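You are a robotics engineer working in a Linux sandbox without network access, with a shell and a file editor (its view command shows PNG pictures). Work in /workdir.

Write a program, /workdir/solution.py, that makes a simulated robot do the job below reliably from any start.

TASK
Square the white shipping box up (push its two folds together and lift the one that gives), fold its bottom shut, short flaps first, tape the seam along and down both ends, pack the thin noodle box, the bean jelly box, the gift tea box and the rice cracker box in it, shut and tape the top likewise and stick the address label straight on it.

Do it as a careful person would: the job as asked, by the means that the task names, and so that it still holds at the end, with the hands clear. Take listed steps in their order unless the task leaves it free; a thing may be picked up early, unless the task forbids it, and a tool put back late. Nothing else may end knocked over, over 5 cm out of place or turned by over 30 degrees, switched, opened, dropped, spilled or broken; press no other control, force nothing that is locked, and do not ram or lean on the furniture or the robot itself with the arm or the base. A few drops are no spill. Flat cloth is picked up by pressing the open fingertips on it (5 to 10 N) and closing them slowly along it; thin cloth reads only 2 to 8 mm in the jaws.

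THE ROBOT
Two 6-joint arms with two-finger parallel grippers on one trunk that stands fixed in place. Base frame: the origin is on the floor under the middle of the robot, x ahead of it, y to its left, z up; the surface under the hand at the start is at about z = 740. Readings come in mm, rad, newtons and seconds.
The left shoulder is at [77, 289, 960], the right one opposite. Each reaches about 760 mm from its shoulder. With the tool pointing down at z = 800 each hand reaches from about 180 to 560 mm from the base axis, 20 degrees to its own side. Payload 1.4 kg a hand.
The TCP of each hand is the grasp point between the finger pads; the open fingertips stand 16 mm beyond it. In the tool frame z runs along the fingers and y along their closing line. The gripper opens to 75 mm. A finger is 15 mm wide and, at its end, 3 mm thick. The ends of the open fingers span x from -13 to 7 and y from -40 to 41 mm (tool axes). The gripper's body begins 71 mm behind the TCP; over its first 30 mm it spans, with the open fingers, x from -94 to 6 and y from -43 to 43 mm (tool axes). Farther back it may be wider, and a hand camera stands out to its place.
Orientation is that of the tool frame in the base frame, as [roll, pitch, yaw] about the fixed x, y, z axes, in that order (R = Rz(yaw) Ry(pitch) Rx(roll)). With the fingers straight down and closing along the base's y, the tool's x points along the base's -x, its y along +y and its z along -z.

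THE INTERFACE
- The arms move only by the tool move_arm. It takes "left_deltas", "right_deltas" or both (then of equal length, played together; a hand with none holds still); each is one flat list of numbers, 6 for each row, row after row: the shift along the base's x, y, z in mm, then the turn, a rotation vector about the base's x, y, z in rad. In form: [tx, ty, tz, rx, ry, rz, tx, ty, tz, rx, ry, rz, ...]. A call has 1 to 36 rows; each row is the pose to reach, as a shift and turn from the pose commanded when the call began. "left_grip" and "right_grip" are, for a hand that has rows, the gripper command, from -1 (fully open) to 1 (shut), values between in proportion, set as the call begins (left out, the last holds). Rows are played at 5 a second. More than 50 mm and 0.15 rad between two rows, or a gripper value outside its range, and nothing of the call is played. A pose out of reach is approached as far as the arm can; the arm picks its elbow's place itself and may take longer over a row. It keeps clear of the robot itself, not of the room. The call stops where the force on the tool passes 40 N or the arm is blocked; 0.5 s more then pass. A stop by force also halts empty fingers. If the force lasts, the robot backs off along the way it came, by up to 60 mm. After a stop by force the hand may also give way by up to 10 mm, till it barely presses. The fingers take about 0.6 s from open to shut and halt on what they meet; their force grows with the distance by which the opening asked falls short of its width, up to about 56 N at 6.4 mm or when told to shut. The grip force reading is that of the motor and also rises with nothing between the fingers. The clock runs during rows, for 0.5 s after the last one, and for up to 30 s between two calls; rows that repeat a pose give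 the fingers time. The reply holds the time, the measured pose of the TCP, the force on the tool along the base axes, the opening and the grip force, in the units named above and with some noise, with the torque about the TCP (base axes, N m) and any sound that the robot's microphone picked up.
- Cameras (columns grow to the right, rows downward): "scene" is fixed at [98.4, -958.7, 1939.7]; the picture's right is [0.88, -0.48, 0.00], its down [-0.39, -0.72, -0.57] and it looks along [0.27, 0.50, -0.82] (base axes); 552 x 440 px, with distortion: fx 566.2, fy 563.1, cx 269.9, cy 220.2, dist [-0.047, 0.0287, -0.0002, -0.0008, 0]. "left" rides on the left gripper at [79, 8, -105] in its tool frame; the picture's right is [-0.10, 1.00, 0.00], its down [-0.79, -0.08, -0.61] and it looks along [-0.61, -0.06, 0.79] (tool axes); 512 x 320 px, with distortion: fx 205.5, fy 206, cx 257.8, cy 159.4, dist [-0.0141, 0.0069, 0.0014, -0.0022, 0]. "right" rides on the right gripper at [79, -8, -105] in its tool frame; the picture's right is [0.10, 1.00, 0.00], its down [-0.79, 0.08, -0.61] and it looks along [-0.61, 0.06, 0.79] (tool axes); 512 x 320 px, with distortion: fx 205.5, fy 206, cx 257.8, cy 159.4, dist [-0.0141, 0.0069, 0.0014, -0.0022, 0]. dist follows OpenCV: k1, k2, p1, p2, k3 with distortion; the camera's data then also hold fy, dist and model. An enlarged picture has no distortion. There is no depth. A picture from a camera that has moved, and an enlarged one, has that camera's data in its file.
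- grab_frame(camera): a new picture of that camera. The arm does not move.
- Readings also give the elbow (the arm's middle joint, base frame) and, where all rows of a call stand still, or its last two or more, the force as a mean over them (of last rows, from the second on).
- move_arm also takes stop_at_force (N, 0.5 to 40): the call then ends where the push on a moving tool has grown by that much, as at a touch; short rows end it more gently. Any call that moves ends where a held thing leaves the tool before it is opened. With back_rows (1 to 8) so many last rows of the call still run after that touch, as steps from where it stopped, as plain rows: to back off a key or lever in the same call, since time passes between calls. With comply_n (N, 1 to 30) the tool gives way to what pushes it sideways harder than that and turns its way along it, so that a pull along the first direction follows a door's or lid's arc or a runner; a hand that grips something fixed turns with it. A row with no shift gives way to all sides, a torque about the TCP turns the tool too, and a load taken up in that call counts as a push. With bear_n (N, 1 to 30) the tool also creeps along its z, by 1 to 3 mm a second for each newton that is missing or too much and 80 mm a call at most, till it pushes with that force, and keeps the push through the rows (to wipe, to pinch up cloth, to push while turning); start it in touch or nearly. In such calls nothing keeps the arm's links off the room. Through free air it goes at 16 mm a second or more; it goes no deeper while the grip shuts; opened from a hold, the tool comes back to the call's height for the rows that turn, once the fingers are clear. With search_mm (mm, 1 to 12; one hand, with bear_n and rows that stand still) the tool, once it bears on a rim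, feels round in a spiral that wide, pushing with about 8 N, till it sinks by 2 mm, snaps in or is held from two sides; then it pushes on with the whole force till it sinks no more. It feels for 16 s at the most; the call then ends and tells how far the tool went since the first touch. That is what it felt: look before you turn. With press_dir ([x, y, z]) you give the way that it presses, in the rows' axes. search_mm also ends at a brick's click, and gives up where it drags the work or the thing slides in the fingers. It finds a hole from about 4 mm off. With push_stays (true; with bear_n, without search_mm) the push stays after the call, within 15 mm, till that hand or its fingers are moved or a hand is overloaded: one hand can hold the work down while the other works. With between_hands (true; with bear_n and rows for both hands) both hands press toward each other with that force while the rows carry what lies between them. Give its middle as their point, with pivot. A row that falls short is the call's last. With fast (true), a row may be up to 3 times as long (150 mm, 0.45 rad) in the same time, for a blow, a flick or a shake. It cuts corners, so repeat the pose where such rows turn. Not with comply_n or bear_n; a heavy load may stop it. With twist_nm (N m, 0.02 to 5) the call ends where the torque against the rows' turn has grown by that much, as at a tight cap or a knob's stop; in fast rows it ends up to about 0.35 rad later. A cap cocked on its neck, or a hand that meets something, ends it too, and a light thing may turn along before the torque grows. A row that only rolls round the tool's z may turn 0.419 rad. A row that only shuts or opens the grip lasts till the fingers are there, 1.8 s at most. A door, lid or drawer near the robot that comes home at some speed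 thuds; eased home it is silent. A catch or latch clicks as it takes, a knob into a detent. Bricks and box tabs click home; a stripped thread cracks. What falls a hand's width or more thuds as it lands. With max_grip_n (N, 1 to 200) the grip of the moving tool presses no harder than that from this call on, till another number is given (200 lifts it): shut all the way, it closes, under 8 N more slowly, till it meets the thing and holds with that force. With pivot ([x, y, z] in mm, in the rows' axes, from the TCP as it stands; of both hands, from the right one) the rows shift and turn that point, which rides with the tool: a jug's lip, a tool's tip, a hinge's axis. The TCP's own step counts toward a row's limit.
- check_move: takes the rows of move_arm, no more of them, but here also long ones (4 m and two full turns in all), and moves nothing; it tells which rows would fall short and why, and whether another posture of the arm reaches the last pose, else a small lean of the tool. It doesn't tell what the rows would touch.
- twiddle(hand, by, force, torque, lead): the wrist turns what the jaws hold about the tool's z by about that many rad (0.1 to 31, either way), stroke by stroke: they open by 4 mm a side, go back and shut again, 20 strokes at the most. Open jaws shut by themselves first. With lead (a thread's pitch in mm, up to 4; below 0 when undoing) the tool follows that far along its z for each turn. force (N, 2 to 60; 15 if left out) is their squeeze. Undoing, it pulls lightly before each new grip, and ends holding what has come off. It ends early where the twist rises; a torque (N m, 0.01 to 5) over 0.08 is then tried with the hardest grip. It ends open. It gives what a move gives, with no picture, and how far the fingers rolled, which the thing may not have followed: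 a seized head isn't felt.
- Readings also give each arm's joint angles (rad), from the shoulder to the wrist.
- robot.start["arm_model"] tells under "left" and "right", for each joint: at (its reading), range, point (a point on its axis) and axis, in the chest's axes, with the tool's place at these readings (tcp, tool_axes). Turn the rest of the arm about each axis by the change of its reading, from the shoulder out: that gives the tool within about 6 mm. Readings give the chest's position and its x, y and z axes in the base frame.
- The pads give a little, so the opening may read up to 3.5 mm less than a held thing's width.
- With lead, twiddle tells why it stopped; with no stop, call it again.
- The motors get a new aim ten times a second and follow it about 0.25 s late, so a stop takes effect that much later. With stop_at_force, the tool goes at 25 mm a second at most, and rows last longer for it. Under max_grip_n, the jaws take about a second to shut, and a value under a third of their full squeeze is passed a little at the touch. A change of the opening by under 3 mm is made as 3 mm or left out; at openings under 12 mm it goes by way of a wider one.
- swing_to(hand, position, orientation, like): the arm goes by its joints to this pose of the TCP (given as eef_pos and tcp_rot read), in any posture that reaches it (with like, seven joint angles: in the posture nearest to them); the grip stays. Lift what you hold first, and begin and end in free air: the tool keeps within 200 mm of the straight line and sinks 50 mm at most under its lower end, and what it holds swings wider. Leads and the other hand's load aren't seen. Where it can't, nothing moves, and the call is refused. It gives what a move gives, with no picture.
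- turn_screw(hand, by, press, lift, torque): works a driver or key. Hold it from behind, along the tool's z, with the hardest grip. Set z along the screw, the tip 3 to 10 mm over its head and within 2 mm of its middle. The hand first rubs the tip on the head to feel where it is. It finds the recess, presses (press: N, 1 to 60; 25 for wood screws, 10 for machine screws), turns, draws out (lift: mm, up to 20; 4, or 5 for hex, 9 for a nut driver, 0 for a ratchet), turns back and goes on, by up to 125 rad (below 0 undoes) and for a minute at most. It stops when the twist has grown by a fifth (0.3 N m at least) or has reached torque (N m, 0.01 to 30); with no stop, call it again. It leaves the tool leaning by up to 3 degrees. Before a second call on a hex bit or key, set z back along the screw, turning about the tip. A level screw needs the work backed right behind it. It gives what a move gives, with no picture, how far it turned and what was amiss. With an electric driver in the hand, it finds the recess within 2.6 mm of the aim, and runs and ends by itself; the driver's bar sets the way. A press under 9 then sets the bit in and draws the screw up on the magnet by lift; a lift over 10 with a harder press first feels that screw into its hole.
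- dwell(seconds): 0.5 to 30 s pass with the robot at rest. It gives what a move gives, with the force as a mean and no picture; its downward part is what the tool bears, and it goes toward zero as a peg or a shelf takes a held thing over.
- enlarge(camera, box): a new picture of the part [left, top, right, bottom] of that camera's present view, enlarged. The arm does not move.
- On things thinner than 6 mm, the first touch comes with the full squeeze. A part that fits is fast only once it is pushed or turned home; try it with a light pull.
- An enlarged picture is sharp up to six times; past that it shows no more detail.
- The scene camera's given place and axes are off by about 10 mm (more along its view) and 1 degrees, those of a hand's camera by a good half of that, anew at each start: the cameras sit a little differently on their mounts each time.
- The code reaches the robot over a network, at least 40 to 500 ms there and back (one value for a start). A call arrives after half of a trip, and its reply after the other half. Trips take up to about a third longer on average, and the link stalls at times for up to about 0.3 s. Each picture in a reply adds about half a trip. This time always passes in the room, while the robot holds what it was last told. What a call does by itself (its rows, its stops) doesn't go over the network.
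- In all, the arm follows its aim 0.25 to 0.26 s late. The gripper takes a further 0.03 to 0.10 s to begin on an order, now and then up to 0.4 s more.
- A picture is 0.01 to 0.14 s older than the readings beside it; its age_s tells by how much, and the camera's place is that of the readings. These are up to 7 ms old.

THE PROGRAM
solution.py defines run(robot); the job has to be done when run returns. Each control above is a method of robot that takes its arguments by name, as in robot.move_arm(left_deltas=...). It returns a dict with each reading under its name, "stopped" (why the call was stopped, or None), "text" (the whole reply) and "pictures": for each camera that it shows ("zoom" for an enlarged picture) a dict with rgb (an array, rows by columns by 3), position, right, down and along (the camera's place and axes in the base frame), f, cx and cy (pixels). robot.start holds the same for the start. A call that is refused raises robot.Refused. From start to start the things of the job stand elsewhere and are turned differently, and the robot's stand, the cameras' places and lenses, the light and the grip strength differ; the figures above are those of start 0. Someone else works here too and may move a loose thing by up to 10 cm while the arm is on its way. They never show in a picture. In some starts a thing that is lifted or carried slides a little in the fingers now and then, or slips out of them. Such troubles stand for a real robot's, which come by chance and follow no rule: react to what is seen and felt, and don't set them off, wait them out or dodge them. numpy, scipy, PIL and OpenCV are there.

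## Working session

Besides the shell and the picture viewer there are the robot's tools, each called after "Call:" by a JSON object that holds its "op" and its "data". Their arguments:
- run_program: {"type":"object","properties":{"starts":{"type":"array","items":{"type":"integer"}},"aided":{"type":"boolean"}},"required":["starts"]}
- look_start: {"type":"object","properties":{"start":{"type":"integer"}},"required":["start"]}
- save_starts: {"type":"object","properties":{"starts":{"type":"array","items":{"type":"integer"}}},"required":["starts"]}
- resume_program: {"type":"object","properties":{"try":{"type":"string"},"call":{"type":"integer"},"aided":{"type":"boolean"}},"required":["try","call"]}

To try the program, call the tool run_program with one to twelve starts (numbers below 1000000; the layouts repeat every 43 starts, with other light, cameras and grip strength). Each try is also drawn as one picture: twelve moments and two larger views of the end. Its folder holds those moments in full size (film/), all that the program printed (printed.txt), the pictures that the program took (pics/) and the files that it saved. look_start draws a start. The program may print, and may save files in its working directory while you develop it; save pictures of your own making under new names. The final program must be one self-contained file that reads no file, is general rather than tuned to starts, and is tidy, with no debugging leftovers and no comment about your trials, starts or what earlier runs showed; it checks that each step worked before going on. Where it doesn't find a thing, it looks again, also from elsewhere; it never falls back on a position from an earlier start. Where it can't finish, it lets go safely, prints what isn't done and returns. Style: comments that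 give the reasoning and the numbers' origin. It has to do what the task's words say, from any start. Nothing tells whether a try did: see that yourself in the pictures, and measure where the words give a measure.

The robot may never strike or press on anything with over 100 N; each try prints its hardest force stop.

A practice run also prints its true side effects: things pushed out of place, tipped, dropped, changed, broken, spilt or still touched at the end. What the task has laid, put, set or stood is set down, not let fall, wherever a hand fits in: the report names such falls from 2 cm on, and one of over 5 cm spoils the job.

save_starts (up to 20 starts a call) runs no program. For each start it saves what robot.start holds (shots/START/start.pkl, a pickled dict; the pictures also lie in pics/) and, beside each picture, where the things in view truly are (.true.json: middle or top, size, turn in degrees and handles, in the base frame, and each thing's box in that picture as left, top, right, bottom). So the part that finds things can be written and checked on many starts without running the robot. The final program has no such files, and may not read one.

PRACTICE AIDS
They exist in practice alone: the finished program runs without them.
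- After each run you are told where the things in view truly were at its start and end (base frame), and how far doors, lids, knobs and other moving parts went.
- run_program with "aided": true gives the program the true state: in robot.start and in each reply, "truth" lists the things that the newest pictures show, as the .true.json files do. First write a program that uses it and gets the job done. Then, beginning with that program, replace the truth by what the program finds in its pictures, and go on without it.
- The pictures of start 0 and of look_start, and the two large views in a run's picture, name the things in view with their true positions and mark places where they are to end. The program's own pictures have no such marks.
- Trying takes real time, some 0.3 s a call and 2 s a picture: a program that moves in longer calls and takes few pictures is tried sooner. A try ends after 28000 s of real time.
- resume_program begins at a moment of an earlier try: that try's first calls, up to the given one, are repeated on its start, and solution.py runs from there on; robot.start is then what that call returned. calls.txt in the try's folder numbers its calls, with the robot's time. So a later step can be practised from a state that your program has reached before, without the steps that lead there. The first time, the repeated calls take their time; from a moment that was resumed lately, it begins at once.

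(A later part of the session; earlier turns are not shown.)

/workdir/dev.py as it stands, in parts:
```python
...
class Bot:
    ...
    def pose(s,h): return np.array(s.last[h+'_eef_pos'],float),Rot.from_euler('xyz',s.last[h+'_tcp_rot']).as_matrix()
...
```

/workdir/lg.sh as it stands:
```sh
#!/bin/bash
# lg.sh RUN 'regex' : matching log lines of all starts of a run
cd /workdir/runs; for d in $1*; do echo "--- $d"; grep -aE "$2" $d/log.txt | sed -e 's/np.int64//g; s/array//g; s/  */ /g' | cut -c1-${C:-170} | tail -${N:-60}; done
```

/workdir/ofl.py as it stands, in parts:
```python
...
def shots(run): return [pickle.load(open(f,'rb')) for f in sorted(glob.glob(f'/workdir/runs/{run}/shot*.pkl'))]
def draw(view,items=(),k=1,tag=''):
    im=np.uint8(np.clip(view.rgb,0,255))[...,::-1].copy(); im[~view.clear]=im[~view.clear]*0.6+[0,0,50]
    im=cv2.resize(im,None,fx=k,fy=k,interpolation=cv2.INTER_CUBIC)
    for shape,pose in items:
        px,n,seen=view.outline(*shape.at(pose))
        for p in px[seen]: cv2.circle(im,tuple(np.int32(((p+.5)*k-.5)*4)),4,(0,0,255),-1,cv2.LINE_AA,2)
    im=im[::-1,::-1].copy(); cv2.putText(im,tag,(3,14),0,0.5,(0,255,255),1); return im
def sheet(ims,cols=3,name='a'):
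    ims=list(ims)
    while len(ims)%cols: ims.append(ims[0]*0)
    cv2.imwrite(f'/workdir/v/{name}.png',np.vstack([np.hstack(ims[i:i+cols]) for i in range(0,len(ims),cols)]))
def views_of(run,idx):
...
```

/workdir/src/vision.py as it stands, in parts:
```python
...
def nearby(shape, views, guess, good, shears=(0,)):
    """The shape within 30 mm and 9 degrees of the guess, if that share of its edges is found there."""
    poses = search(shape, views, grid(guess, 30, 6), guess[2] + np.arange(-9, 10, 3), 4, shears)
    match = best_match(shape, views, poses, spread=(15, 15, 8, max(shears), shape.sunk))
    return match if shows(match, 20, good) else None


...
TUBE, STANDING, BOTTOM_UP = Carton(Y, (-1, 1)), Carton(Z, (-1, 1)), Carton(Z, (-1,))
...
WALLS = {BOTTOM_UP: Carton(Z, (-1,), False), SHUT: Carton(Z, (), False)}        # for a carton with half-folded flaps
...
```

```bash
cd /workdir && cat src/steps3.py; ./lg.sh 103_start79 'find the carton|strip|turn_by' | cut -c1-200 | head -50
```

```text
from steps2 import *


def pinching(tip, ahead, slant, pitch):
    """The fingers one over the other on a label that runs `ahead`, coming in at a slant and pitched down."""
    along = turn(Z, slant) @ ahead
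    return by_tip(tip, turn(cross(Z, ahead), pitch) @ tool(along, cross(Z, along)))


# Two stacks, lengthwise and side by side: how far from the carton's middle, and how far the hand leans toward it so that the
# fingers clear the wall. Over the near stack it leans less, or the wrist's motor would come down on the far flap.
STACKS = {'far': (35, 10), 'near': (-31, -5)}
FLOOR = 7.0                         # two layers of card
BESIDE = 42.0                       # the label's middle from the seam: 76 mm wide, it fits on one flap


class Job(Closing):
    def __init__(self, robot):
        super().__init__(robot)
        self.stacks = dict.fromkeys(STACKS, FLOOR)                      # how high the carton is filled on either side
        self.attempts = dict.fromkeys(GOODS, 0)
        self.aside = np.zeros(3)                                        # how far from the station the carton is packed
        self.label_laid = False

    # ------------------------------------------------------------ packing

    def relay_for(self, item, hold, others):
        """A place where the left hand can set the item down and the right hand can take it, or None.

        The two hands' ideas of a place differ by up to 15 mm, so it should lie that far inside the right one's reach."""
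        def in_right_reach(spot):
            farther = spot.pose + margin * unit((spot.c - self.arm['right'].base) * [1, 1, 0])
            return all(self.hold_for('right', Block(pose, item.size), others) for pose in (farther, spot.pose))

        for margin in (15, 0):
            spot = self.free_spot(item, hold, others, self.station[:2] + [-20, 250], in_right_reach)
            if spot:
                return spot
        return None

    def around_item(self, name, carton=None):
        return self.obstacles(name) + [Block(self.box.pose if carton is None else carton, self.box.size + [14, 14, 0])]

    def plain_move(self, name, others):
        """How the right hand packs the item, or else how the left one hands it on; None if neither can."""
        item = self.goods[name]
        hold = self.hold_for('right', item, others)
        if hold:
            return self.put_in, name, hold
        hold = self.hold_for('left', item, others)
        spot = hold and self.relay_for(item, hold, others)
        return spot and (self.hand_on, name, hold, spot)

    def way_out(self, name):
        """Where the carton can slide, counted from the station, so that the hands get at an item that lies against it; or None."""
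        things = self.obstacles() + gun_blocks(self.gun)
        for aside in (vec(0, -55, 0), vec(0, 55, 0), vec(0, -95, 0), vec(0, -135, 0)) if apart([self.box], [self.goods[name]]) < 70 else ():
            way = [Block(pose, self.box.size) for pose in np.linspace(self.box.pose, self.station + aside, 4)]
            if apart(way, things) > min(8, apart([self.box], things) - 4) and self.plain_move(name, self.around_item(name, way[-1].pose)):
                return aside
        return None

    def nearer(self, item, hold, others):
        """A place 70 mm nearer to the middle of the left arm's reach to which the item can slide freely, or None."""
        for aside in (0, 25, -25, 50, -50):
            shift = turn(Z, aside) @ unit(vec(400, 250, TABLE) - item.c)
            spots = [Block(item.pose + by * shift, item.size) for by in (25, 50, 70)]
            if apart(spots, others) > min(8, apart([item], others)) and all(self.fits('left', spot, hold, others, 578) for spot in spots):
                return spots[-1]
        return None

    def next_move(self):
        """The item to deal with next and how: in the listed order, as far as the hands get at them without many attempts."""
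        for name in sorted(self.goods, key=lambda name: self.attempts[name] // 6):
            move = self.plain_move(name, self.around_item(name))
            if move:
                return move
        for name in sorted(self.goods, key=lambda name: (self.attempts[name] // 2, -apart([self.goods[name]], self.around_item(name)))):
            item, others, aside = self.goods[name], self.around_item(name), self.way_out(name)
            if aside is not None and (aside != self.aside).any():
                return self.make_way, name, aside
            hold = self.hold_for('left', item, others, askew=True)
            spot = hold and self.nearer(item, hold, others)
            way = self.dragging('left', item.at(0), 70 * unit(vec(400, 250, TABLE) - item.c), others)
            moves = list(filter(None, (spot and (self.tug, name, hold, spot), way and (self.draw_near, name, way))))
            if moves:
                return moves[self.attempts[name] % len(moves)]
        raise Trouble('the hands do not get at the ' + ' and the '.join(self.goods))

    def lies(self, name, item):
        """Notes where an item has come to lie. In the carton it is done with, and the stacks that it covers go on from it."""
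        self.goods[name], box = item, self.box
        if box and box.distance(item.c) < 0:
            across = (self.goods.pop(name).outline() - box.c) @ box.v
            for side, (middle, _) in STACKS.items():
                if across.min() - 22 < middle < across.max() + 22:
                    self.stacks[side] = max(self.stacks[side], item.at(0)[2] - TABLE)

    def make_way(self, name, aside):
        """Draws the carton away from an item, so that a finger fits between them."""
        self.aside = aside
        self.straighten(OPEN, self.station + aside)

    def tug(self, name, hold, spot):
        """A hold askew is too weak to carry the item, so it stays on the table while the left hand draws it nearer."""
        if self.take('left', name, hold, lift=3):
            self.let_go('left', spot, hold)
        self.move(left=self.above('left', self.goal('left'), 150))
        self.rest('left')

    def draw_near(self, name, way):
        """Draws an item that no hand can grip nearer by its top."""
        self.drag(1, left=way)
        self.rest('left')

    def put_in(self, name, hold):
        """Sets the item on the lower of the two stacks."""
        taken = self.take('right', name, hold)
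        if taken:
            item, box = self.goods[name], self.box
            side, way = min(self.stacks, key=self.stacks.get), np.sign(item.u @ box.u)
            middle, roll = STACKS[side]
            there = lambda across, floor: Block((*box.at(-way * hold[0] * hold[4], across)[:2], box.yaw + 90 * (1 - way)), item.size, floor)
            over, entering = holding(there(0, box.size[2] + 16), hold), holding(there(0.6 * middle, 120), hold, 0, roll * way / 2)
            self.move(right=self.lane('right', self.goal('right'), CLEAR['right']))
            self.swing(right=over)
            self.settle(right=over)
            self.move(right=entering, speed=100)
            self.put('right', there(middle, self.stacks[side]), hold, roll * way)
            self.move(right=[entering, over], speed=120)
            self.note('packed', name, self.stacks, look='right', truth=True)  #dev
        else:
            self.move(right=self.lane('right', self.goal('right'), CLEAR['right']))
        self.rest('right')
        return taken

    def find_fallen(self, name):
        """Finds an item that has slipped out of a hand. In the carton it is put on its stack, or else the stacks go on from it."""
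        box = self.box
        self.swing(right=by_tip(box.at(-25, 0, 50), tool(-Z, -box.u)), hold=2, grip={'right': -1})
        views = self.look('right')
        self.rest('right')
        inside = np.array([box.at(along, across, 35 - box.size[2]) for along in range(-100, 101, 5) for across in range(-70, 71, 5)])
        self.note('colour inside', (views[0].sample(GOODS[name][1], inside) > 0.2).mean(), truth=True)  #dev
        if (views[0].sample(GOODS[name][1], inside) > 0.2).mean() < 0.015:
            self.goods[name], self.lost = self.find_item(name, self.look_aside()), None
            return
        shapes = [Item(name, on_side, floor) for on_side in (False, True) for floor in {FLOOR, *self.stacks.values()}]
        match = max((best_match(shape, views, search(shape, views, grid(box.pose, 78, 6), range(0, 180, 8), 4)) for shape in shapes),
                    key=lambda match: match.score)
        item = self.goods[name] = Block(match.pose, match.shape.size, match.shape.floor)
        self.lost = None
        walls = [part_of(box.pose, offset, (*size, box.size[2])) for s in (-1, 1) for offset, size in (((s * 120, 0), (7, 177)), ((0, s * 85), (247, 7)))]
        tilt = -np.clip((item.c - box.c) @ item.v / 3.5, -14, 14)
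        holds = [(way, 0, -tilt, 0, way * np.clip((box.c - item.c) @ item.u, -24, 24)) for way in (1, -1)]
        hold = match.share > 0.5 and next((hold for hold in holds if self.fits('right', item, hold, walls)), None)
        self.note('fallen inside', item.pose, item.size, item.c[2], match.share, hold)  #dev
        if not (hold and self.put_in(name, hold)):
            self.lies(name, item)

    def pack(self):
        if not self.lost:
            self.check_goods(self.look_aside())
        for _ in range(24):
            self.straighten(OPEN, self.station + self.aside)
            if self.lost:
                self.find_fallen(self.lost)
            elif self.goods:
                step, *how = self.next_move()
                self.note(step.__name__, *[getattr(x, 'pose', x) for x in how if not isinstance(x, list)])  #dev
                self.attempts[how[0]] += 1
                if not step(*how):                                      # unless it was set down, only a look tells where it lies
                    self.check_goods(self.look_aside())
            if not self.goods:
                return
        raise Trouble('the hands do not get at the ' + ' and the '.join(self.goods))

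    # ------------------------------------------------------------ the label

    def on_feeder(self, slant, pitch, back, up=0.0):
        """The left hand at the label's overhanging end, its tips `back` mm from the label's middle."""
        ahead = turn(Z, self.label[2]) @ X
        return pinching(vec(*self.label[:2], TABLE + 75 + up + (back - 42) * pitch / 75) - back * ahead, ahead, slant, pitch)

    def on_lid(self, slant, along, up, across=BESIDE):
        return pinching(self.box.at(along, across, up), self.box.u, slant, 25)

    def take_label(self):
        """Pinches the label's free end, which overhangs by 25 mm, and peels it off the feeder."""
        def ease(how):
            taking = [self.on_feeder(*how, *at) for at in ((80, 40), (72,), (40,))]
            room = min(self.room('left', taking, 30), self.room('left', [self.on_lid(how[0], -22, 80), self.on_lid(how[0], -39, 12)]))
            spare = min(self.spare('left', pose, [self.box], 30) for pose in taking)
            return min(room / 0.1, spare / 15, 1) - abs(how[0] + 25) / 200 - how[1] / 100

        for _ in range(3):
            before, how = self.label, max(product(range(-65, -24, 10), (15, 24, 33)), key=ease)
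            self.swing(left=self.in_reach('left', self.on_feeder(*how, 90, 60)), hold=1, grip={'left': 0.2})
            self.label = self.find_label(self.look(), self.label)
            if np.abs(self.label - before).max() < 10:
                break
        self.note('label', self.label, how, ease(how))  #dev
        self.swing(left=self.in_reach('left', self.on_feeder(*how, 90, 60)), grip={'left': 0.2})    # it may have looked from elsewhere
        for back, speed in ((72, 150), (40, 40)):
            self.move(left=self.on_feeder(*how, back), speed=speed)
            self.settle(left=self.on_feeder(*how, back))
        self.grip('left', 1, 8, max_grip_n=30)
        self.slant = how[0]
        self.move(left=self.on_feeder(*how, 48, 14), speed=20)
        self.move(left=self.in_reach('left', self.on_feeder(*how, 90, 65)), speed=30)
        self.note('label off', truth=True)  #dev

    def hang_label(self):
        """Holds the label over its place. It may have turned in the fingers, so the right hand looks and the left makes up for it.

        Returns how far beside the seam the left fingertips then are."""
        box, across = self.box, BESIDE

        def looking(lean, camera):
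            side = turn(Z, camera) @ box.u
            return [by_tip(box.at(55, BESIDE, 100) - 40 * side, tool(lean * box.u - Z, side))]

        self.swing(left=self.on_lid(self.slant, -22, 80))
        self.swing(right=looking(*self.choose('right', looking, product((0, 0.2, 0.4), (100, 130, 160))))[0], hold=1, grip={'right': -1})
        for _ in range(4):
            self.move(left=self.on_lid(self.slant, -22, 80, across), speed=40)
            self.settle(left=self.on_lid(self.slant, -22, 80, across))
            views, place = self.look('right'), box.at(50, BESIDE)
            poses = search(HANGING_BAND, views, grid(place, 44, 4), box.yaw + np.arange(-24, 25, 3), 4)
            band = best_match(HANGING_BAND, views, poses, spread=(15, 15, 8, 0, 12, 2, 12))
            turned, off = band.pose[2] - box.yaw, (band.pose[:2] - place[:2]) @ box.v[:2]
            self.note('hanging', band.pose, band.hits, band.seen, turned, off, self.slant, across)  #dev
            if band.hits < 18:
                self.slant = None
                raise Trouble('the label is not in the hand')
            if abs(turned) < 1.5 and abs(off) < 3:
                break
            self.slant -= turned
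            across += 90 * sind(turned) - off                           # the band is 90 mm from the fingertips
        return across

    def on_label(self, label, along, up, push=0.0):
        return (*by_tip(label.at(along, 0, up), tool(0.2 * label.u - Z, -label.u)), -push * Z)

    def lay_label(self):
        """As the instruction card shows it: on top, along the seam and beside it."""
        if self.label_laid:
            return
        if self.slant is None:
            # Turned, the carton needs more of the table; and nearer to the right arm's foot, the two hands would meet over it.
            self.station = np.maximum(self.station, [max(self.edge + 135, 415), -280, -90])
            self.spin(SHUT, -3, slack=1.3)                              # the seam now points where the left hand can lay the label
            self.take_label()
        across = self.hang_label()
        slant, self.slant, self.label_laid = self.slant, None, True
        # The far end droops and lands first; the hand then draws back as it sinks, so that the label lies down taut.
        self.move(left=[self.on_lid(slant, *w, across) for w in ((-21, 58), (-30, 40), (-36, 25), (-39, 12))], speed=30)
        label = part_of(self.box.pose, (0, BESIDE), self.box.size)
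        self.swing(right=self.on_label(label, 45, 70)[:2], grip={'right': -0.3})
        self.move(right=[self.on_label(label, along, *w) for along in (45, 15, 5) for w in ((13,), (0, 6), (0, 6), (13,))][:-1], speed=60)
        self.grip('left', 0.75, max_grip_n=200)
        p, R = self.goal('left')
        self.move(left=(p - 29 * R[:, 2] + 3 * Z, R), speed=25)
        self.move(left=(p - 29 * R[:, 2] + 60 * (label.v + Z), R), speed=80)
        self.rest('left')
        self.move(right=[self.on_label(label, 5, 0), self.on_label(label, 5, 70)], speed=60)
        self.rest()

    def smooth_label(self):
        """Dabs the label down from end to end, along its edges and along its middle; a stroke would drag the carton."""
        self.find_box(SHUT)
        guess = part_of(self.box.pose, (0, BESIDE), self.box.size).pose
        label = Block(self.find('the label on the carton', lambda views: around(BAND, views, guess, 0.5), self.look()).pose, self.box.size)
        self.note('band', label.pose, self.box.pose, (label.c - self.box.c) @ self.box.v, truth=True)  #dev
        self.swing(right=self.on_label(label, 50, 60)[:2])
        for grip, places in ((-0.55, range(48, -49, -24)), (0.5, range(-48, 49, 24))):
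            self.move(right=self.on_label(label, places[0], 15), grip={'right': grip}, hold=2)
            self.move(right=[self.on_label(label, along, *w) for along in places for w in ((10,), (0,), (0, 6), (0, 6), (0,), (10,))], speed=60)
        self.move(right=self.on_label(label, 48, 80))
        self.note('band', truth=True)  #dev
        self.rest()
        if abs(label.yaw - self.box.yaw) > 8:
            print('The label is not quite straight.')

    def return_gun(self):
        """Lays the gun where it was, or as near to that as the arm reaches."""
        inward = unit(self.arm['right'].base[:2] - self.home[:2])
        self.shift_gun([self.home + [*(nearer * inward), -turned] for nearer, turned in ((0, 0), (10, 8), (20, 12), (28, 18))])

    def steps(self):
        """Each step starts from what it sees, so that it can be taken up again after trouble."""
        return [('finding the things', self.survey),
                ('making room', self.make_room),
                ('squaring the box', self.square),
                ('standing it up', self.stand_up),
                ('setting it straight', lambda: self.square_up(STANDING)),
                ('folding the bottom shut', lambda: self.fold_flaps(BOTTOM_UP)),
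                ('taping the bottom', lambda: self.tape(BOTTOM_UP)),
                ('turning the box over', self.turn_over),
                ('packing', self.pack),
                ('setting it straight again', lambda: self.square_up(OPEN)),
                ('folding the top shut', lambda: self.fold_flaps(SHUT)),
                ('taping the top', lambda: self.tape(SHUT)),
                ('laying the label on', self.lay_label),
                ('smoothing it down', self.smooth_label),
                ('putting the tape gun back', self.return_gun)]

    def attempt(self, name, step):
        """Tries a step up to four times. Returns whether it is done; either way the hands end empty and clear."""
        for tries_left in (3, 2, 1, 0):
            try:
                step()
                return True
            except Trouble as trouble:
                print(f'Trouble with {name}: {trouble}')
                self.failed(trouble)  #dev
            if not tries_left:
                self.slant = None                                       # the label is let go, too
            for _ in range(3):
                try:
                    self.recover()
                    break
                except Trouble as trouble:
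                    print(f'Trouble with letting go: {trouble}')
                    self.failed(trouble)  #dev
        return False


def run(robot):
    job = Job(robot)
    steps = job.steps()
    while steps and job.attempt(*steps[0]):
        steps.pop(0)
    if steps:
        print('Not done: ' + ', '.join(name for name, _ in steps) + '.')
--- 103_start79
## checkpoint strip189_271 call 271 t 543.5
[310 653s] find the carton (([ 214. , -341.6, -83.4, 0. ]), 40, 121, 4)
[310 653s] turn_by -6.64 [40, 0]
[316 677s] find the carton (([ 463.3, -280.6, -91.1, 0. ]), 119, 292, 10)
[316 677s] turn_by 1.14 [40, 10]
[322 699s] find the carton (([ 386.3, -303.4, -90.3, 0. ]), 84, 283, -14)
[325 708s] find the carton (([ 386.2, -303.7, -90.3, 0. ]), 82, 283, -16)
[340 736s] find the carton (([ 385.2, -302.7, -90.7, 0. ]), 228, 705, -22)
[342 736s] strip False False False False
## checkpoint strip189_343 call 343 t 736.0
[388 874s] find the carton (([ 387. , -301.6, -90.1, 0. ]), 159, 388, 30)
[390 874s] strip True True False False
## checkpoint strip189_391 call 391 t 874.5
[394 874s] find the carton (([ 387.1, -301.7, 90. , 0. ]), 159, 387, 28)
[394 874s] turn_by -34.99 [50, 0]
[400 906s] find the carton (([ 378.6, -312.4, 54.8, 0. ]), 166, 274, 53)
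[400 906s] turn_by -89.76 [50, 10]
[406 925s] find the carton (([ 381.3, -309.1, -32.7, 0. ]), 144, 303, 29)
[406 925s] turn_by -57.3 [40, 10]
[412 945s] find the carton (([ 373.1, -304.5, -88.4, 0. ]), 154, 386, 27)
[414 945s] strip False True True True
## checkpoint strip189_415 call 415 t 945.1
[455 1043s] find the carton (([ 376.9, -301.6, -87.3, 0. ]), 149, 387, 16)
[457 1043s] strip True True True True
## checkpoint strip189_458 call 458 t 1043.3
[461 1043s] find the carton (([ 375.2, -302.4, -86.7, 0. ]), 148, 386, 12)
[477 1085s] find the carton (([ 367.6, -303. , -88.5, 0. ]), 128, 284, 26)
[493 1116s] find the carton (([ 370.6, -302.5, -91.1, 0. ]), 104, 279, 13)
[510 1146s] find the carton (([ 370.6, -301.2, -91.1, 0. ]), 99, 282, 11)
[539 1192s] find the carton (([ 370.1, -302.9, -91.1, 0. ]), 99, 280, 10)
[564 1228s] find the carton (([ 371.3, -300.6, -91.1, 0. ]), 104, 282, 10)
[591 1268s] find the carton (([ 373.9, -300.2, -89.5, 0. ]), 85, 282, -7)
[618 1310s] find the carton (([ 370.1, -302.6, -91.1, 0. ]), 105, 280, 10)
[646 1351s] find the carton (([ 373.2, -300.8, -89.4, 0. ]), 92, 280, 1)
[684 1429s] find the carton (([ 368.4, -301.2, -89.3, 0. ]), 90, 244, 11)
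[686 1429s] strip False False False False
## checkpoint strip105_687 call 687 t 1429.4
[726 1537s] find the carton (([ 373.7, -296.6, -88.2, 0. ]), 114, 247, 31)
[728 1537s] strip True True False False
## checkpoint strip105_729 call 729 t 1536.8
[732 1537s] find the carton (([ 373.5, -296.7, 91.9, 0. ]), 116, 247, 31)
[732 1537s] turn_by -36.87 [50, 0]
[738 1560s] find the carton (([ 381.1, -307.6, 54.7, 0. ]), 111, 190, 51)
[738 1560s] turn_by -89.69 [50, 0]
[745 1581s] find the carton (([ 382.8, -313.1, -37.2, 0. ]), 119, 204, 49)
[745 1581s] turn_by -52.79 [40, 0]
[751 1599s] find the carton (([ 388.1, -303.2, -96.3, 0. ]), 122, 246, 40)
[753 1599s] strip False False True True
## checkpoint strip105_754 call 754 t 1598.7
```

```bash
cd /workdir && cat dev2.py | head -150; cat pick.py; ls runs/103_start79 | head -30; ls runs | tail -30
```

```text
"""development wrapper for the src modules"""
import sys; sys.path.insert(0,'/workdir/src')
from steps3 import *
import glob, pickle, os, time, traceback
np.set_printoptions(precision=1,suppress=True,linewidth=220)
_log=[None]
def log(*a):
    if _log[0] is None: _log[0]=open('log.txt','a')
    print(*a,file=_log[0],flush=True)
def dev(Base):
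  class Dev(Base):
    def __init__(s,robot,state=None):
        if state is None: s.calls=0; s.truth={}; Base.__init__(s,robot); s.see(robot.start); s.scene=robot.start['pictures']['scene']
        else:
            s.__dict__.update(aside=np.zeros(3),attempts=dict.fromkeys(GOODS,0),unsure=set(),aims=cycle((0,5,-5)),box=None,slant=None,label_laid=False,held={},lost=None,strayed=set(),stacks={1:7.,-1:7.}); s.__dict__.update(pickle.load(open(state,'rb'))); s.robot=robot; s.stacks={{1:'far',-1:'near'}.get(k,k):v for k,v in s.stacks.items()}
        s.shots=0
    def see(s,r):
        s.fresh=set()
        for t in r.get('truth') or []: k=t['name'].replace('white shipping ',''); s.truth[k]=t; s.fresh.add(k)
    def call(s,name,**a):
        r=Base.call(s,name,**a); s.calls+=1; s.see(r)
        for l in r['text'].split('\n'):
            if l.startswith('heard') or 'out of reach' in l: log('   ~',l,'call',s.calls)
        if name=='move_arm':
            with open('moves.txt','a') as f:
                w=[x for x in traceback.extract_stack() if '/src/steps' in x.filename or 'survey' in x.filename][-1:]
                print(s.calls,s.now['clock'],*[f'{x.name}:{x.lineno}' for x in w],*[f"{h[0]} tip={s.tip(h)} d={s.read_pose(h)[0]-s.told[h][0]-a[h+'_deltas'][-6:-3]} F={s.force(h)} g={s.gap(h)}" for h in HANDS if h+'_deltas' in a],r['stopped'] or '',file=f)
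        if name in ('grab_frame','enlarge'):
            pic=dict(r['pictures']['zoom' if name=='enlarge' else a['camera']]); pic['cam']=a['camera']
            pic['tag']='>'.join(f.name for f in traceback.extract_stack()[:-1] if '/src/' in f.filename and f.name not in ('look','<listcomp>'))[-40:]
            pic['state']={k:v for k,v in s.now.items() if k not in ('pictures','arm_model')}; pic['truth']=dict(s.truth); pic['fresh']=s.fresh; pic['error']={h:s.arm[h].error for h in HANDS}; pic['load']={h:s.arm[h].load for h in HANDS}; pic['call']=s.calls
            pickle.dump(pic,open(f'shot{s.shots:03d}.pkl','wb')); s.shots+=1
        return r
    trace=()
    def move(s,*a,**k):
        Base.move(s,*a,**k)
        w=traceback.extract_stack()[-2]
        if w.name in s.trace: s.note(f'{w.name}:{w.lineno}',*[f"{h[0]} {s.tip(h)} e={s.pose(h)[0]-s.goal(h)[0]}" for h in HANDS if h in k],truth=True)
    def failed(s,e):
        log('FAILED',repr(e)[:260],' '.join(f'{f.name}:{f.lineno}' for f in traceback.extract_tb(e.__traceback__) if '/src/' in f.filename))
        s.note('end',truth=True); s.shot(); s.fails=getattr(s,'fails',0)+1
        if s.fails>s.patience: raise SystemError('enough')
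    patience=6
    def save(s,name):
        pickle.dump({k:v for k,v in s.__dict__.items() if k!='robot'},open(name+'.ck','wb')); log('## checkpoint',name,'call',s.calls,'t',s.now['clock'])
    def note(s,*a,truth=False,look=False,zoom=None):
        log(f"[{s.calls} {s.now['clock']:.0f}s]",*[round(x,2) if isinstance(x,float) else x for x in a])
        if look: s.look(look)
        if truth:
            s.zoom(zoom if zoom is not None else vec(*getattr(s,'station',(400,-250))[:2],820),520); s.angles(); s.tell(a[0])
    def tell(s,tag):
        T=s.truth; g=lambda k:(np.int32(T[k].get('centre',T[k].get('top'))).tolist(),int(T[k]['yaw']),T[k].get('tilt')) if k in s.fresh else None
        if 'gun' in tag:
            log('      true gun',g('blue tape gun'),'expected',s.pose('right')[0]+s.pose('right')[1]@TAPING.in_tool(29*Z) if s.arm['right'].load[0] else '','gap',s.gap('right'))
        if tag=='packed': log('      true',[g(k) for k in GOODS])
        if tag in('band','label off'): log('      true label',g('address label'))
        if tag in('box','flat','pinch','top'):
            P=lambda k:vec(*T[k]['centre']); F=s.fresh
            if {'box left wall','box right wall'}<=F: log('      true box',(P('box left wall')+P('box right wall'))/2,round(heading(P('box right wall')-P('box left wall')),1))
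    def rep(s,tag='',hs=HANDS):
        for h in ([hs] if isinstance(hs,str) else hs):
            p,R=s.pose(h); g,G=s.goal(h)
            log(f"{tag} t={s.now['clock']} {h[0]} tip={s.tip(h)} e={p-g} er={np.degrees(logm(R@G.T))} F={s.force(h)} g={s.gap(h)}")
    def shot(s,cam='scene'): s.call('grab_frame',camera=cam)
    def zoom(s,p,size=300):
        c=s.scene; d=np.array(p)-c['position']; z=d@c['along']; u=c['cx']+c['f']*(d@c['right'])/z; v=c['cy']+c['f']*(d@c['down'])/z; k=size/2*c['f']/z
        s.call('enlarge',camera='scene',box=[int(x) for x in (max(0,u-k*1.25),max(0,v-k),min(552,u+k*1.25),min(440,v+k))])
    def angles(s,tag=''):
        log('   ang',tag,' '.join(f"{k.replace('box ','').replace(' flap','').replace(' bottom','B').replace(' top','T').replace(' wall','W')}={t['now']:.0f}" for k,t in sorted(s.truth.items()) if 'now' in t and k in s.fresh),
            *[(k,t.get('centre',t.get('top')),t['yaw'],t.get('tilt')) for k,t in s.truth.items() if k in s.fresh and k=='box'])
  return Dev
def auto(robot,last=99,trace=(),first=None):
    """goes on from whichever checkpoint s<k> has the present clock"""
    if robot.start['clock']<1: return go(robot,None,0,last,trace)
    for f in sorted(glob.glob('/workdir/runs/*/s[0-9]*.ck'),reverse=True):
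        n=pickle.load(open(f,'rb'))['now']
        if abs(n['clock']-robot.start['clock'])<3 and all(np.abs(np.subtract(n[h+'_joint angles'],robot.start[h+'_joint angles'])).max()<0.006 for h in HANDS) and abs(n['chest position'][0]-robot.start['chest position'][0])<0.5:
            log('from',f); return go(robot,f[len('/workdir/runs/'):-3],first if first is not None else int(os.path.basename(f)[1:-3])+1,last,trace)
    log('no checkpoint')
def go(robot,ck=None,first=0,last=99,trace=(),b=None):
    """runs the steps first..last; ck = checkpoint file of an earlier try"""
    b=b or dev(Job)(robot,ck and f'/workdir/runs/{ck}.ck'); b.trace=trace
    for k,(name,step) in enumerate(b.steps()):
        if first<=k<=last:
            log('==',k,name)
            try: ok=b.attempt(name,step)
            except Exception as e: log('CRASH',repr(e)[:200],' '.join(f'{f.name}:{f.lineno}' for f in traceback.extract_tb(e.__traceback__) if '/src/' in f.filename)); ok=False
            if not ok: log('GAVE UP'); return b
            b.save(f's{k}')
    log('DONE'); return b
def resumed(robot,run):
    """the checkpoint of that run whose clock is the present one"""
    for f in glob.glob(f'/workdir/runs/{run}/*.ck'):
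        if abs(pickle.load(open(f,'rb'))['now']['clock']-robot.start['clock'])<3: return f[len('/workdir/runs/'):-3]
"""pick.py RUN s:regex[:max] ... -> v/a.png of the shots whose 'cam tag' matches"""
import glob,pickle,cv2,re,sys,os,numpy as np
ims=[]; W=int(os.environ.get('W',400)); K=int(os.environ.get('K',4)); H=W*4//5
for a in sys.argv[2:]:
    s,rx,*n=a.split(':'); P=[pickle.load(open(f,'rb')) for f in sorted(glob.glob(f'/workdir/runs/{sys.argv[1]}_start{s}/shot*.pkl'))]
    P=[p for p in P if re.search(rx,f"{p['cam']} {p['tag']} {p['call']}")]
    if n: P=P[:int(n[0])] if int(n[0])>0 else P[int(n[0]):]
    for p in P:
        h=min(H,W*p['rgb'].shape[0]//p['rgb'].shape[1]); im=np.zeros((H,W,3),np.uint8); im[:h]=cv2.resize(p['rgb'],(W,h),interpolation=cv2.INTER_AREA)[...,::-1]
        cv2.putText(im,f"{s} {p['call']} {p['tag'][-22:]}",(3,14),0,0.5,(0,255,255),1); ims.append(im)
while len(ims)%K: ims.append(ims[0]*0)
cv2.imwrite('/workdir/v/a.png',np.vstack([np.hstack(ims[i:i+K]) for i in range(0,len(ims),K)]))
calls.txt
film
film.png
log.txt
moves.txt
pics
printed.txt
s0.ck
s1.ck
s10.ck
s11.ck
s12.ck
s13.ck
s14.ck
s2.ck
s3.ck
s4.ck
s5.ck
s6.ck
s7.ck
s8.ck
s9.ck
shot000.pkl
shot001.pkl
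shot002.pkl
shot003.pkl
shot004.pkl
shot005.pkl
shot006.pkl
shot007.pkl
097_start114
097_start115
097_start134
097_start147
097_start152
097_start155
097_start159
098_start114
099_start114
100_start31
100_start32
100_start33
100_start34
100_start35
100_start36
100_start37
100_start38
100_start39
100_start40
100_start41
100_start42
102_start32
102_start36
102_start40
103_start118
103_start122
103_start126
103_start75
103_start79
103_start83
```

```bash
cd /workdir && cat ofl.py | head -60; cat dv.py | head -40; grep -n "" runs/103_start79/log.txt | sed -n '60,100p' | cut -c1-200
```

```text
"""offline helpers for src modules"""
import sys,pickle,glob; sys.path.insert(0,'/workdir/src')
from vision import *
np.set_printoptions(precision=1,suppress=True,linewidth=220)
def start(n): return pickle.load(open(f'/workdir/shots/{n}/start.pkl','rb'))
def mkarms(S): return {h:Arm(S['arm_model'][h],np.array(S['chest position'])) for h in HANDS}
def mkview(pic,h,st,arms): return View(pic,h,arms,{k:np.array(st[k+'_joint angles'])[Arm.JOINTS] for k in HANDS},{k:st[k+'_finger_gap'] for k in HANDS})
def shots(run): return [pickle.load(open(f,'rb')) for f in sorted(glob.glob(f'/workdir/runs/{run}/shot*.pkl'))]
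def draw(view,items=(),k=1,tag=''):
    im=np.uint8(np.clip(view.rgb,0,255))[...,::-1].copy(); im[~view.clear]=im[~view.clear]*0.6+[0,0,50]
    im=cv2.resize(im,None,fx=k,fy=k,interpolation=cv2.INTER_CUBIC)
    for shape,pose in items:
        px,n,seen=view.outline(*shape.at(pose))
        for p in px[seen]: cv2.circle(im,tuple(np.int32(((p+.5)*k-.5)*4)),4,(0,0,255),-1,cv2.LINE_AA,2)
    im=im[::-1,::-1].copy(); cv2.putText(im,tag,(3,14),0,0.5,(0,255,255),1); return im
def sheet(ims,cols=3,name='a'):
    ims=list(ims)
    while len(ims)%cols: ims.append(ims[0]*0)
    cv2.imwrite(f'/workdir/v/{name}.png',np.vstack([np.hstack(ims[i:i+cols]) for i in range(0,len(ims),cols)]))
def views_of(run,idx):
    P=shots(run); arms=mkarms(pickle.load(open(f'/workdir/runs/{run}/s0.ck','rb'))['now'] if 0 else start(0)); V=[]
    ck=sorted(glob.glob(f'/workdir/runs/{run}/*.ck'))[0]; import steps3; arms=pickle.load(open(ck,'rb'))['arm']
    for i in idx:
        p=P[i]
        for h in HANDS: arms[h].error=p['error'][h]; arms[h].load=p['load'][h]
        V.append(mkview(p,p['cam'],p['state'],arms))
    return V
"""development wrapper: logging, shots, checkpoints, truth"""
from core_v1 import *
import pickle, os, glob
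np.set_printoptions(precision=1,suppress=True,linewidth=220)
_log=[None]
def log(*a):
    if _log[0] is None: _log[0]=open('log.txt','a')
    print(*a,file=_log[0],flush=True)
class Dev(Robot):
    def __init__(s,robot,state=None):
        s.shots=0
        if state is None:
            s.calls=0; s.truth={}; Robot.__init__(s,robot); s.see(robot.start); s.scene=robot.start['pictures']['scene']
        else:
            s.__dict__.update(pickle.load(open(state,'rb'))); s.robot=robot; s.shots=0
            s.__dict__.setdefault('push',{h:np.zeros(3) for h in HANDS})
            for a in s.arm.values(): a.__dict__.setdefault('load',(0.,np.zeros(3))); a.__dict__.setdefault('works_at',TIP*Z)
    def see(s,r):
        for t in r.get('truth') or []: s.truth[t['name'].replace('white shipping ','')]=t
    def call(s,name,**a):
        r=Robot.call(s,name,**a); s.calls+=1; s.see(r); [log('   ~',l,'call',s.calls) for l in r['text'].split('\n') if l.startswith('heard')]; return r
    def save(s,name):
        pickle.dump({k:v for k,v in s.__dict__.items() if k!='robot'},open(name+'.ck','wb')); log('## checkpoint',name,'call',s.calls)
    def play(s,tracks,grip=None,**o):
        why=Robot.play(s,tracks,grip,**o)
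        if why: log('   !',why[:170])
        if why and not o: raise Trouble(why)
        return why
    def rep(s,tag='',hs=HANDS):
        for h in ([hs] if isinstance(hs,str) else hs):
            p,R=s.pose(h); g,G=s.goal(h)
            log(f"{tag} t={s.now['clock']} {h[0]} tip={s.tip(h)} e={p-g} er={np.degrees(logm(R@G.T))} F={s.force(h)} g={s.gap(h)}")
    def shot(s,cam='scene',box=None,tag=''):
        r=s.call('enlarge',camera=cam,box=[int(x) for x in box]) if box is not None else s.call('grab_frame',camera=cam)
        pic=dict(r['pictures']['zoom' if box is not None else cam]); pic['cam']=cam; pic['tag']=tag
        pic['state']={k:v for k,v in s.now.items() if k!='pictures'}; pic['truth']=dict(s.truth)
        pickle.dump(pic,open(f'shot{s.shots:03d}.pkl','wb')); s.shots+=1
        return pic
    def look(s,p,size=300,tag=''):
        c=s.scene; d=np.array(p)-c['position']; z=d@c['along']; u=c['cx']+c['f']*(d@c['right'])/z; v=c['cy']+c['f']*(d@c['down'])/z; k=size/2*c['f']/z
60:[121 228s] crease 750.34 7 0.47
61:[124 233s] span 308.25 0.0
62:   ang  backB=0 backW=178 frontB=0 leftB=0 leftT=0 leftW=2 rightB=-0 rightT=-0 rightW=2 ('box', [412.0, -257.0, 742.0], -91.0, 0)
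63:[131 244s]    find the flat carton (array([ 393.7, -268.5,  -94.2,    0. ]), 147, 177, 93)
64:[131 244s]    follow thin noodle box (array([453.9, 132.1, 141.2]), (140, 48, 28), 74, 98, 40)
65:[131 244s]    follow bean jelly box (array([323. , -44.8,  -0.8]), (130, 40, 30), 63, 100, 24)
66:[131 244s]    follow gift tea box (array([312.2,  31.7,  -8.3]), (100, 52, 40), 38, 84, 12)
67:[131 244s]    follow rice cracker box (array([310.8, 114.7, 177.9]), (90, 54, 40), 45, 62, 23)
68:[131 244s] flat [ 393.7 -268.5  -94.2] [ 380. -305.  -90.]
69:   ang  backB=0 backT=0 backW=178 frontB=0 frontT=0 leftB=0 rightT=-0 rightW=2 ('box', [414.0, -253.0, 742.0], -92.0, 0)
70:[132 244s] two 1 175 [ 380. -390.  -90.]
71:[138 261s]    find the flat carton (array([ 387.4, -301.5,  -90.4,    0. ]), 129, 162, 79)
72:[138 261s]    follow thin noodle box (array([453.5, 132.3, 141.2]), (140, 48, 28), 75, 98, 42)
73:[138 261s]    follow bean jelly box (array([323.1, -45.1,  -0.9]), (130, 40, 30), 68, 100, 27)
74:[138 261s]    follow gift tea box (array([311.9,  32.8, 173.4]), (100, 52, 40), 45, 84, 18)
75:[138 261s]    follow rice cracker box (array([310.4, 114.8, 177.6]), (90, 54, 40), 45, 62, 23)
76:[138 261s] flat [ 387.4 -301.5  -90.4] [ 380. -305.  -90.]
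77:   ang  backB=0 backT=0 backW=178 frontB=0 leftB=0 leftW=2 rightT=-0 rightW=2 ('box', [406.0, -287.0, 742.0], -88.0, 0)
78:      true box [ 408. -372.  747.] -88.6
79:[145 273s] crease 752.32 2 0.23
80:[148 278s] span 307.91 0.0
81:   ang  backB=0 backT=0 backW=178 frontB=0 leftB=0 leftT=0 leftW=2 rightT=-0 rightW=2 ('box', [409.0, -273.0, 742.0], -90.0, 0)
82:[155 289s]    find the flat carton (array([ 389.6, -282.4,  -92.9,    0. ]), 146, 174, 92)
83:[155 289s]    follow thin noodle box (array([453.6, 132.5, 141.3]), (140, 48, 28), 75, 98, 41)
84:[155 289s]    follow bean jelly box (array([323.2, -45.2,  -1.1]), (130, 40, 30), 68, 100, 28)
85:[155 289s]    follow gift tea box (array([311.8,  33.2,  -6.1]), (100, 52, 40), 46, 84, 19)
86:[155 289s]    follow rice cracker box (array([310.4, 115. , 177.9]), (90, 54, 40), 46, 63, 23)
87:[155 289s]    MOVED [('gift tea box', array([311.9,  33.1, 173.7]), array([311.8,  33.2,  -6.1]))]
88:[155 289s] station [ 380. -305.  -90.] 18.16 False
89:[155 289s] flat [ 389.6 -282.4  -92.9] [ 380. -305.  -90.]
90:   ang  backB=0 backT=0 backW=178 frontB=0 leftB=0 leftW=2 rightT=-0 rightW=2 ('box', [411.0, -268.0, 742.0], -91.0, 0)
91:      true box [ 410.  -352.5  747. ] -91.0
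92:[156 289s] two 1 175 [ 380. -390.  -90.]
93:[162 308s]    find the flat carton (array([ 383.6, -303.6,  -90.4,    0. ]), 138, 161, 88)
94:[162 308s]    follow thin noodle box (array([454. , 131.7, 141.2]), (140, 48, 28), 76, 98, 42)
95:[162 308s]    follow bean jelly box (array([323.2, -45.7,  -0.9]), (130, 40, 30), 70, 100, 30)
96:[162 308s]    follow gift tea box (array([311.9,  32.5,  -6.8]), (100, 52, 40), 44, 84, 17)
97:[162 308s]    follow rice cracker box (array([310.7, 114.3, 177.8]), (90, 54, 40), 46, 63, 23)
98:[162 308s] flat [ 383.6 -303.6  -90.4] [ 380. -305.  -90.]
99:   ang  backB=0 backT=0 backW=178 frontB=0 leftB=0 leftW=2 rightT=-0 rightW=2 ('box', [406.0, -288.0, 742.0], -88.0, 0)
100:      true box [ 409. -373.  747.] -88.1
```

```bash
cd /workdir && cat > t_fb.py <<'EOF'
from ofl import *
run='103_start79'; P=shots(run)
ims=[]
for call,guess in ((310,(372,-303,-90)),(322,(380,-305,-90))):
    idx=[i for i,p in enumerate(P) if p['call'] in (call-1,call)]
    V=views_of(run,idx)
    for st,name in ((BOTTOM_UP,'bu'),(WALLS[BOTTOM_UP],'walls')):
        m=nearby(st,V,vec(*guess),0.1); print(call,name,m.pose[:4],m.hits,m.seen,round(m.score))
    ims+=[draw(v,[(st,m.pose)],1.5) for v in V]
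sheet(ims,2)
EOF
python3 t_fb.py
```

```text
310 bu [ 380.1 -302.   -86.6    0. ] 115 387 -22
310 walls [ 380.2 -302.1  -86.7    0. ] 88 283 -12
322 bu [ 371.7 -305.1  -97.7    0. ] 76 294 -26
322 walls [ 386.3 -303.5  -90.3    0. ] 84 283 -14
```

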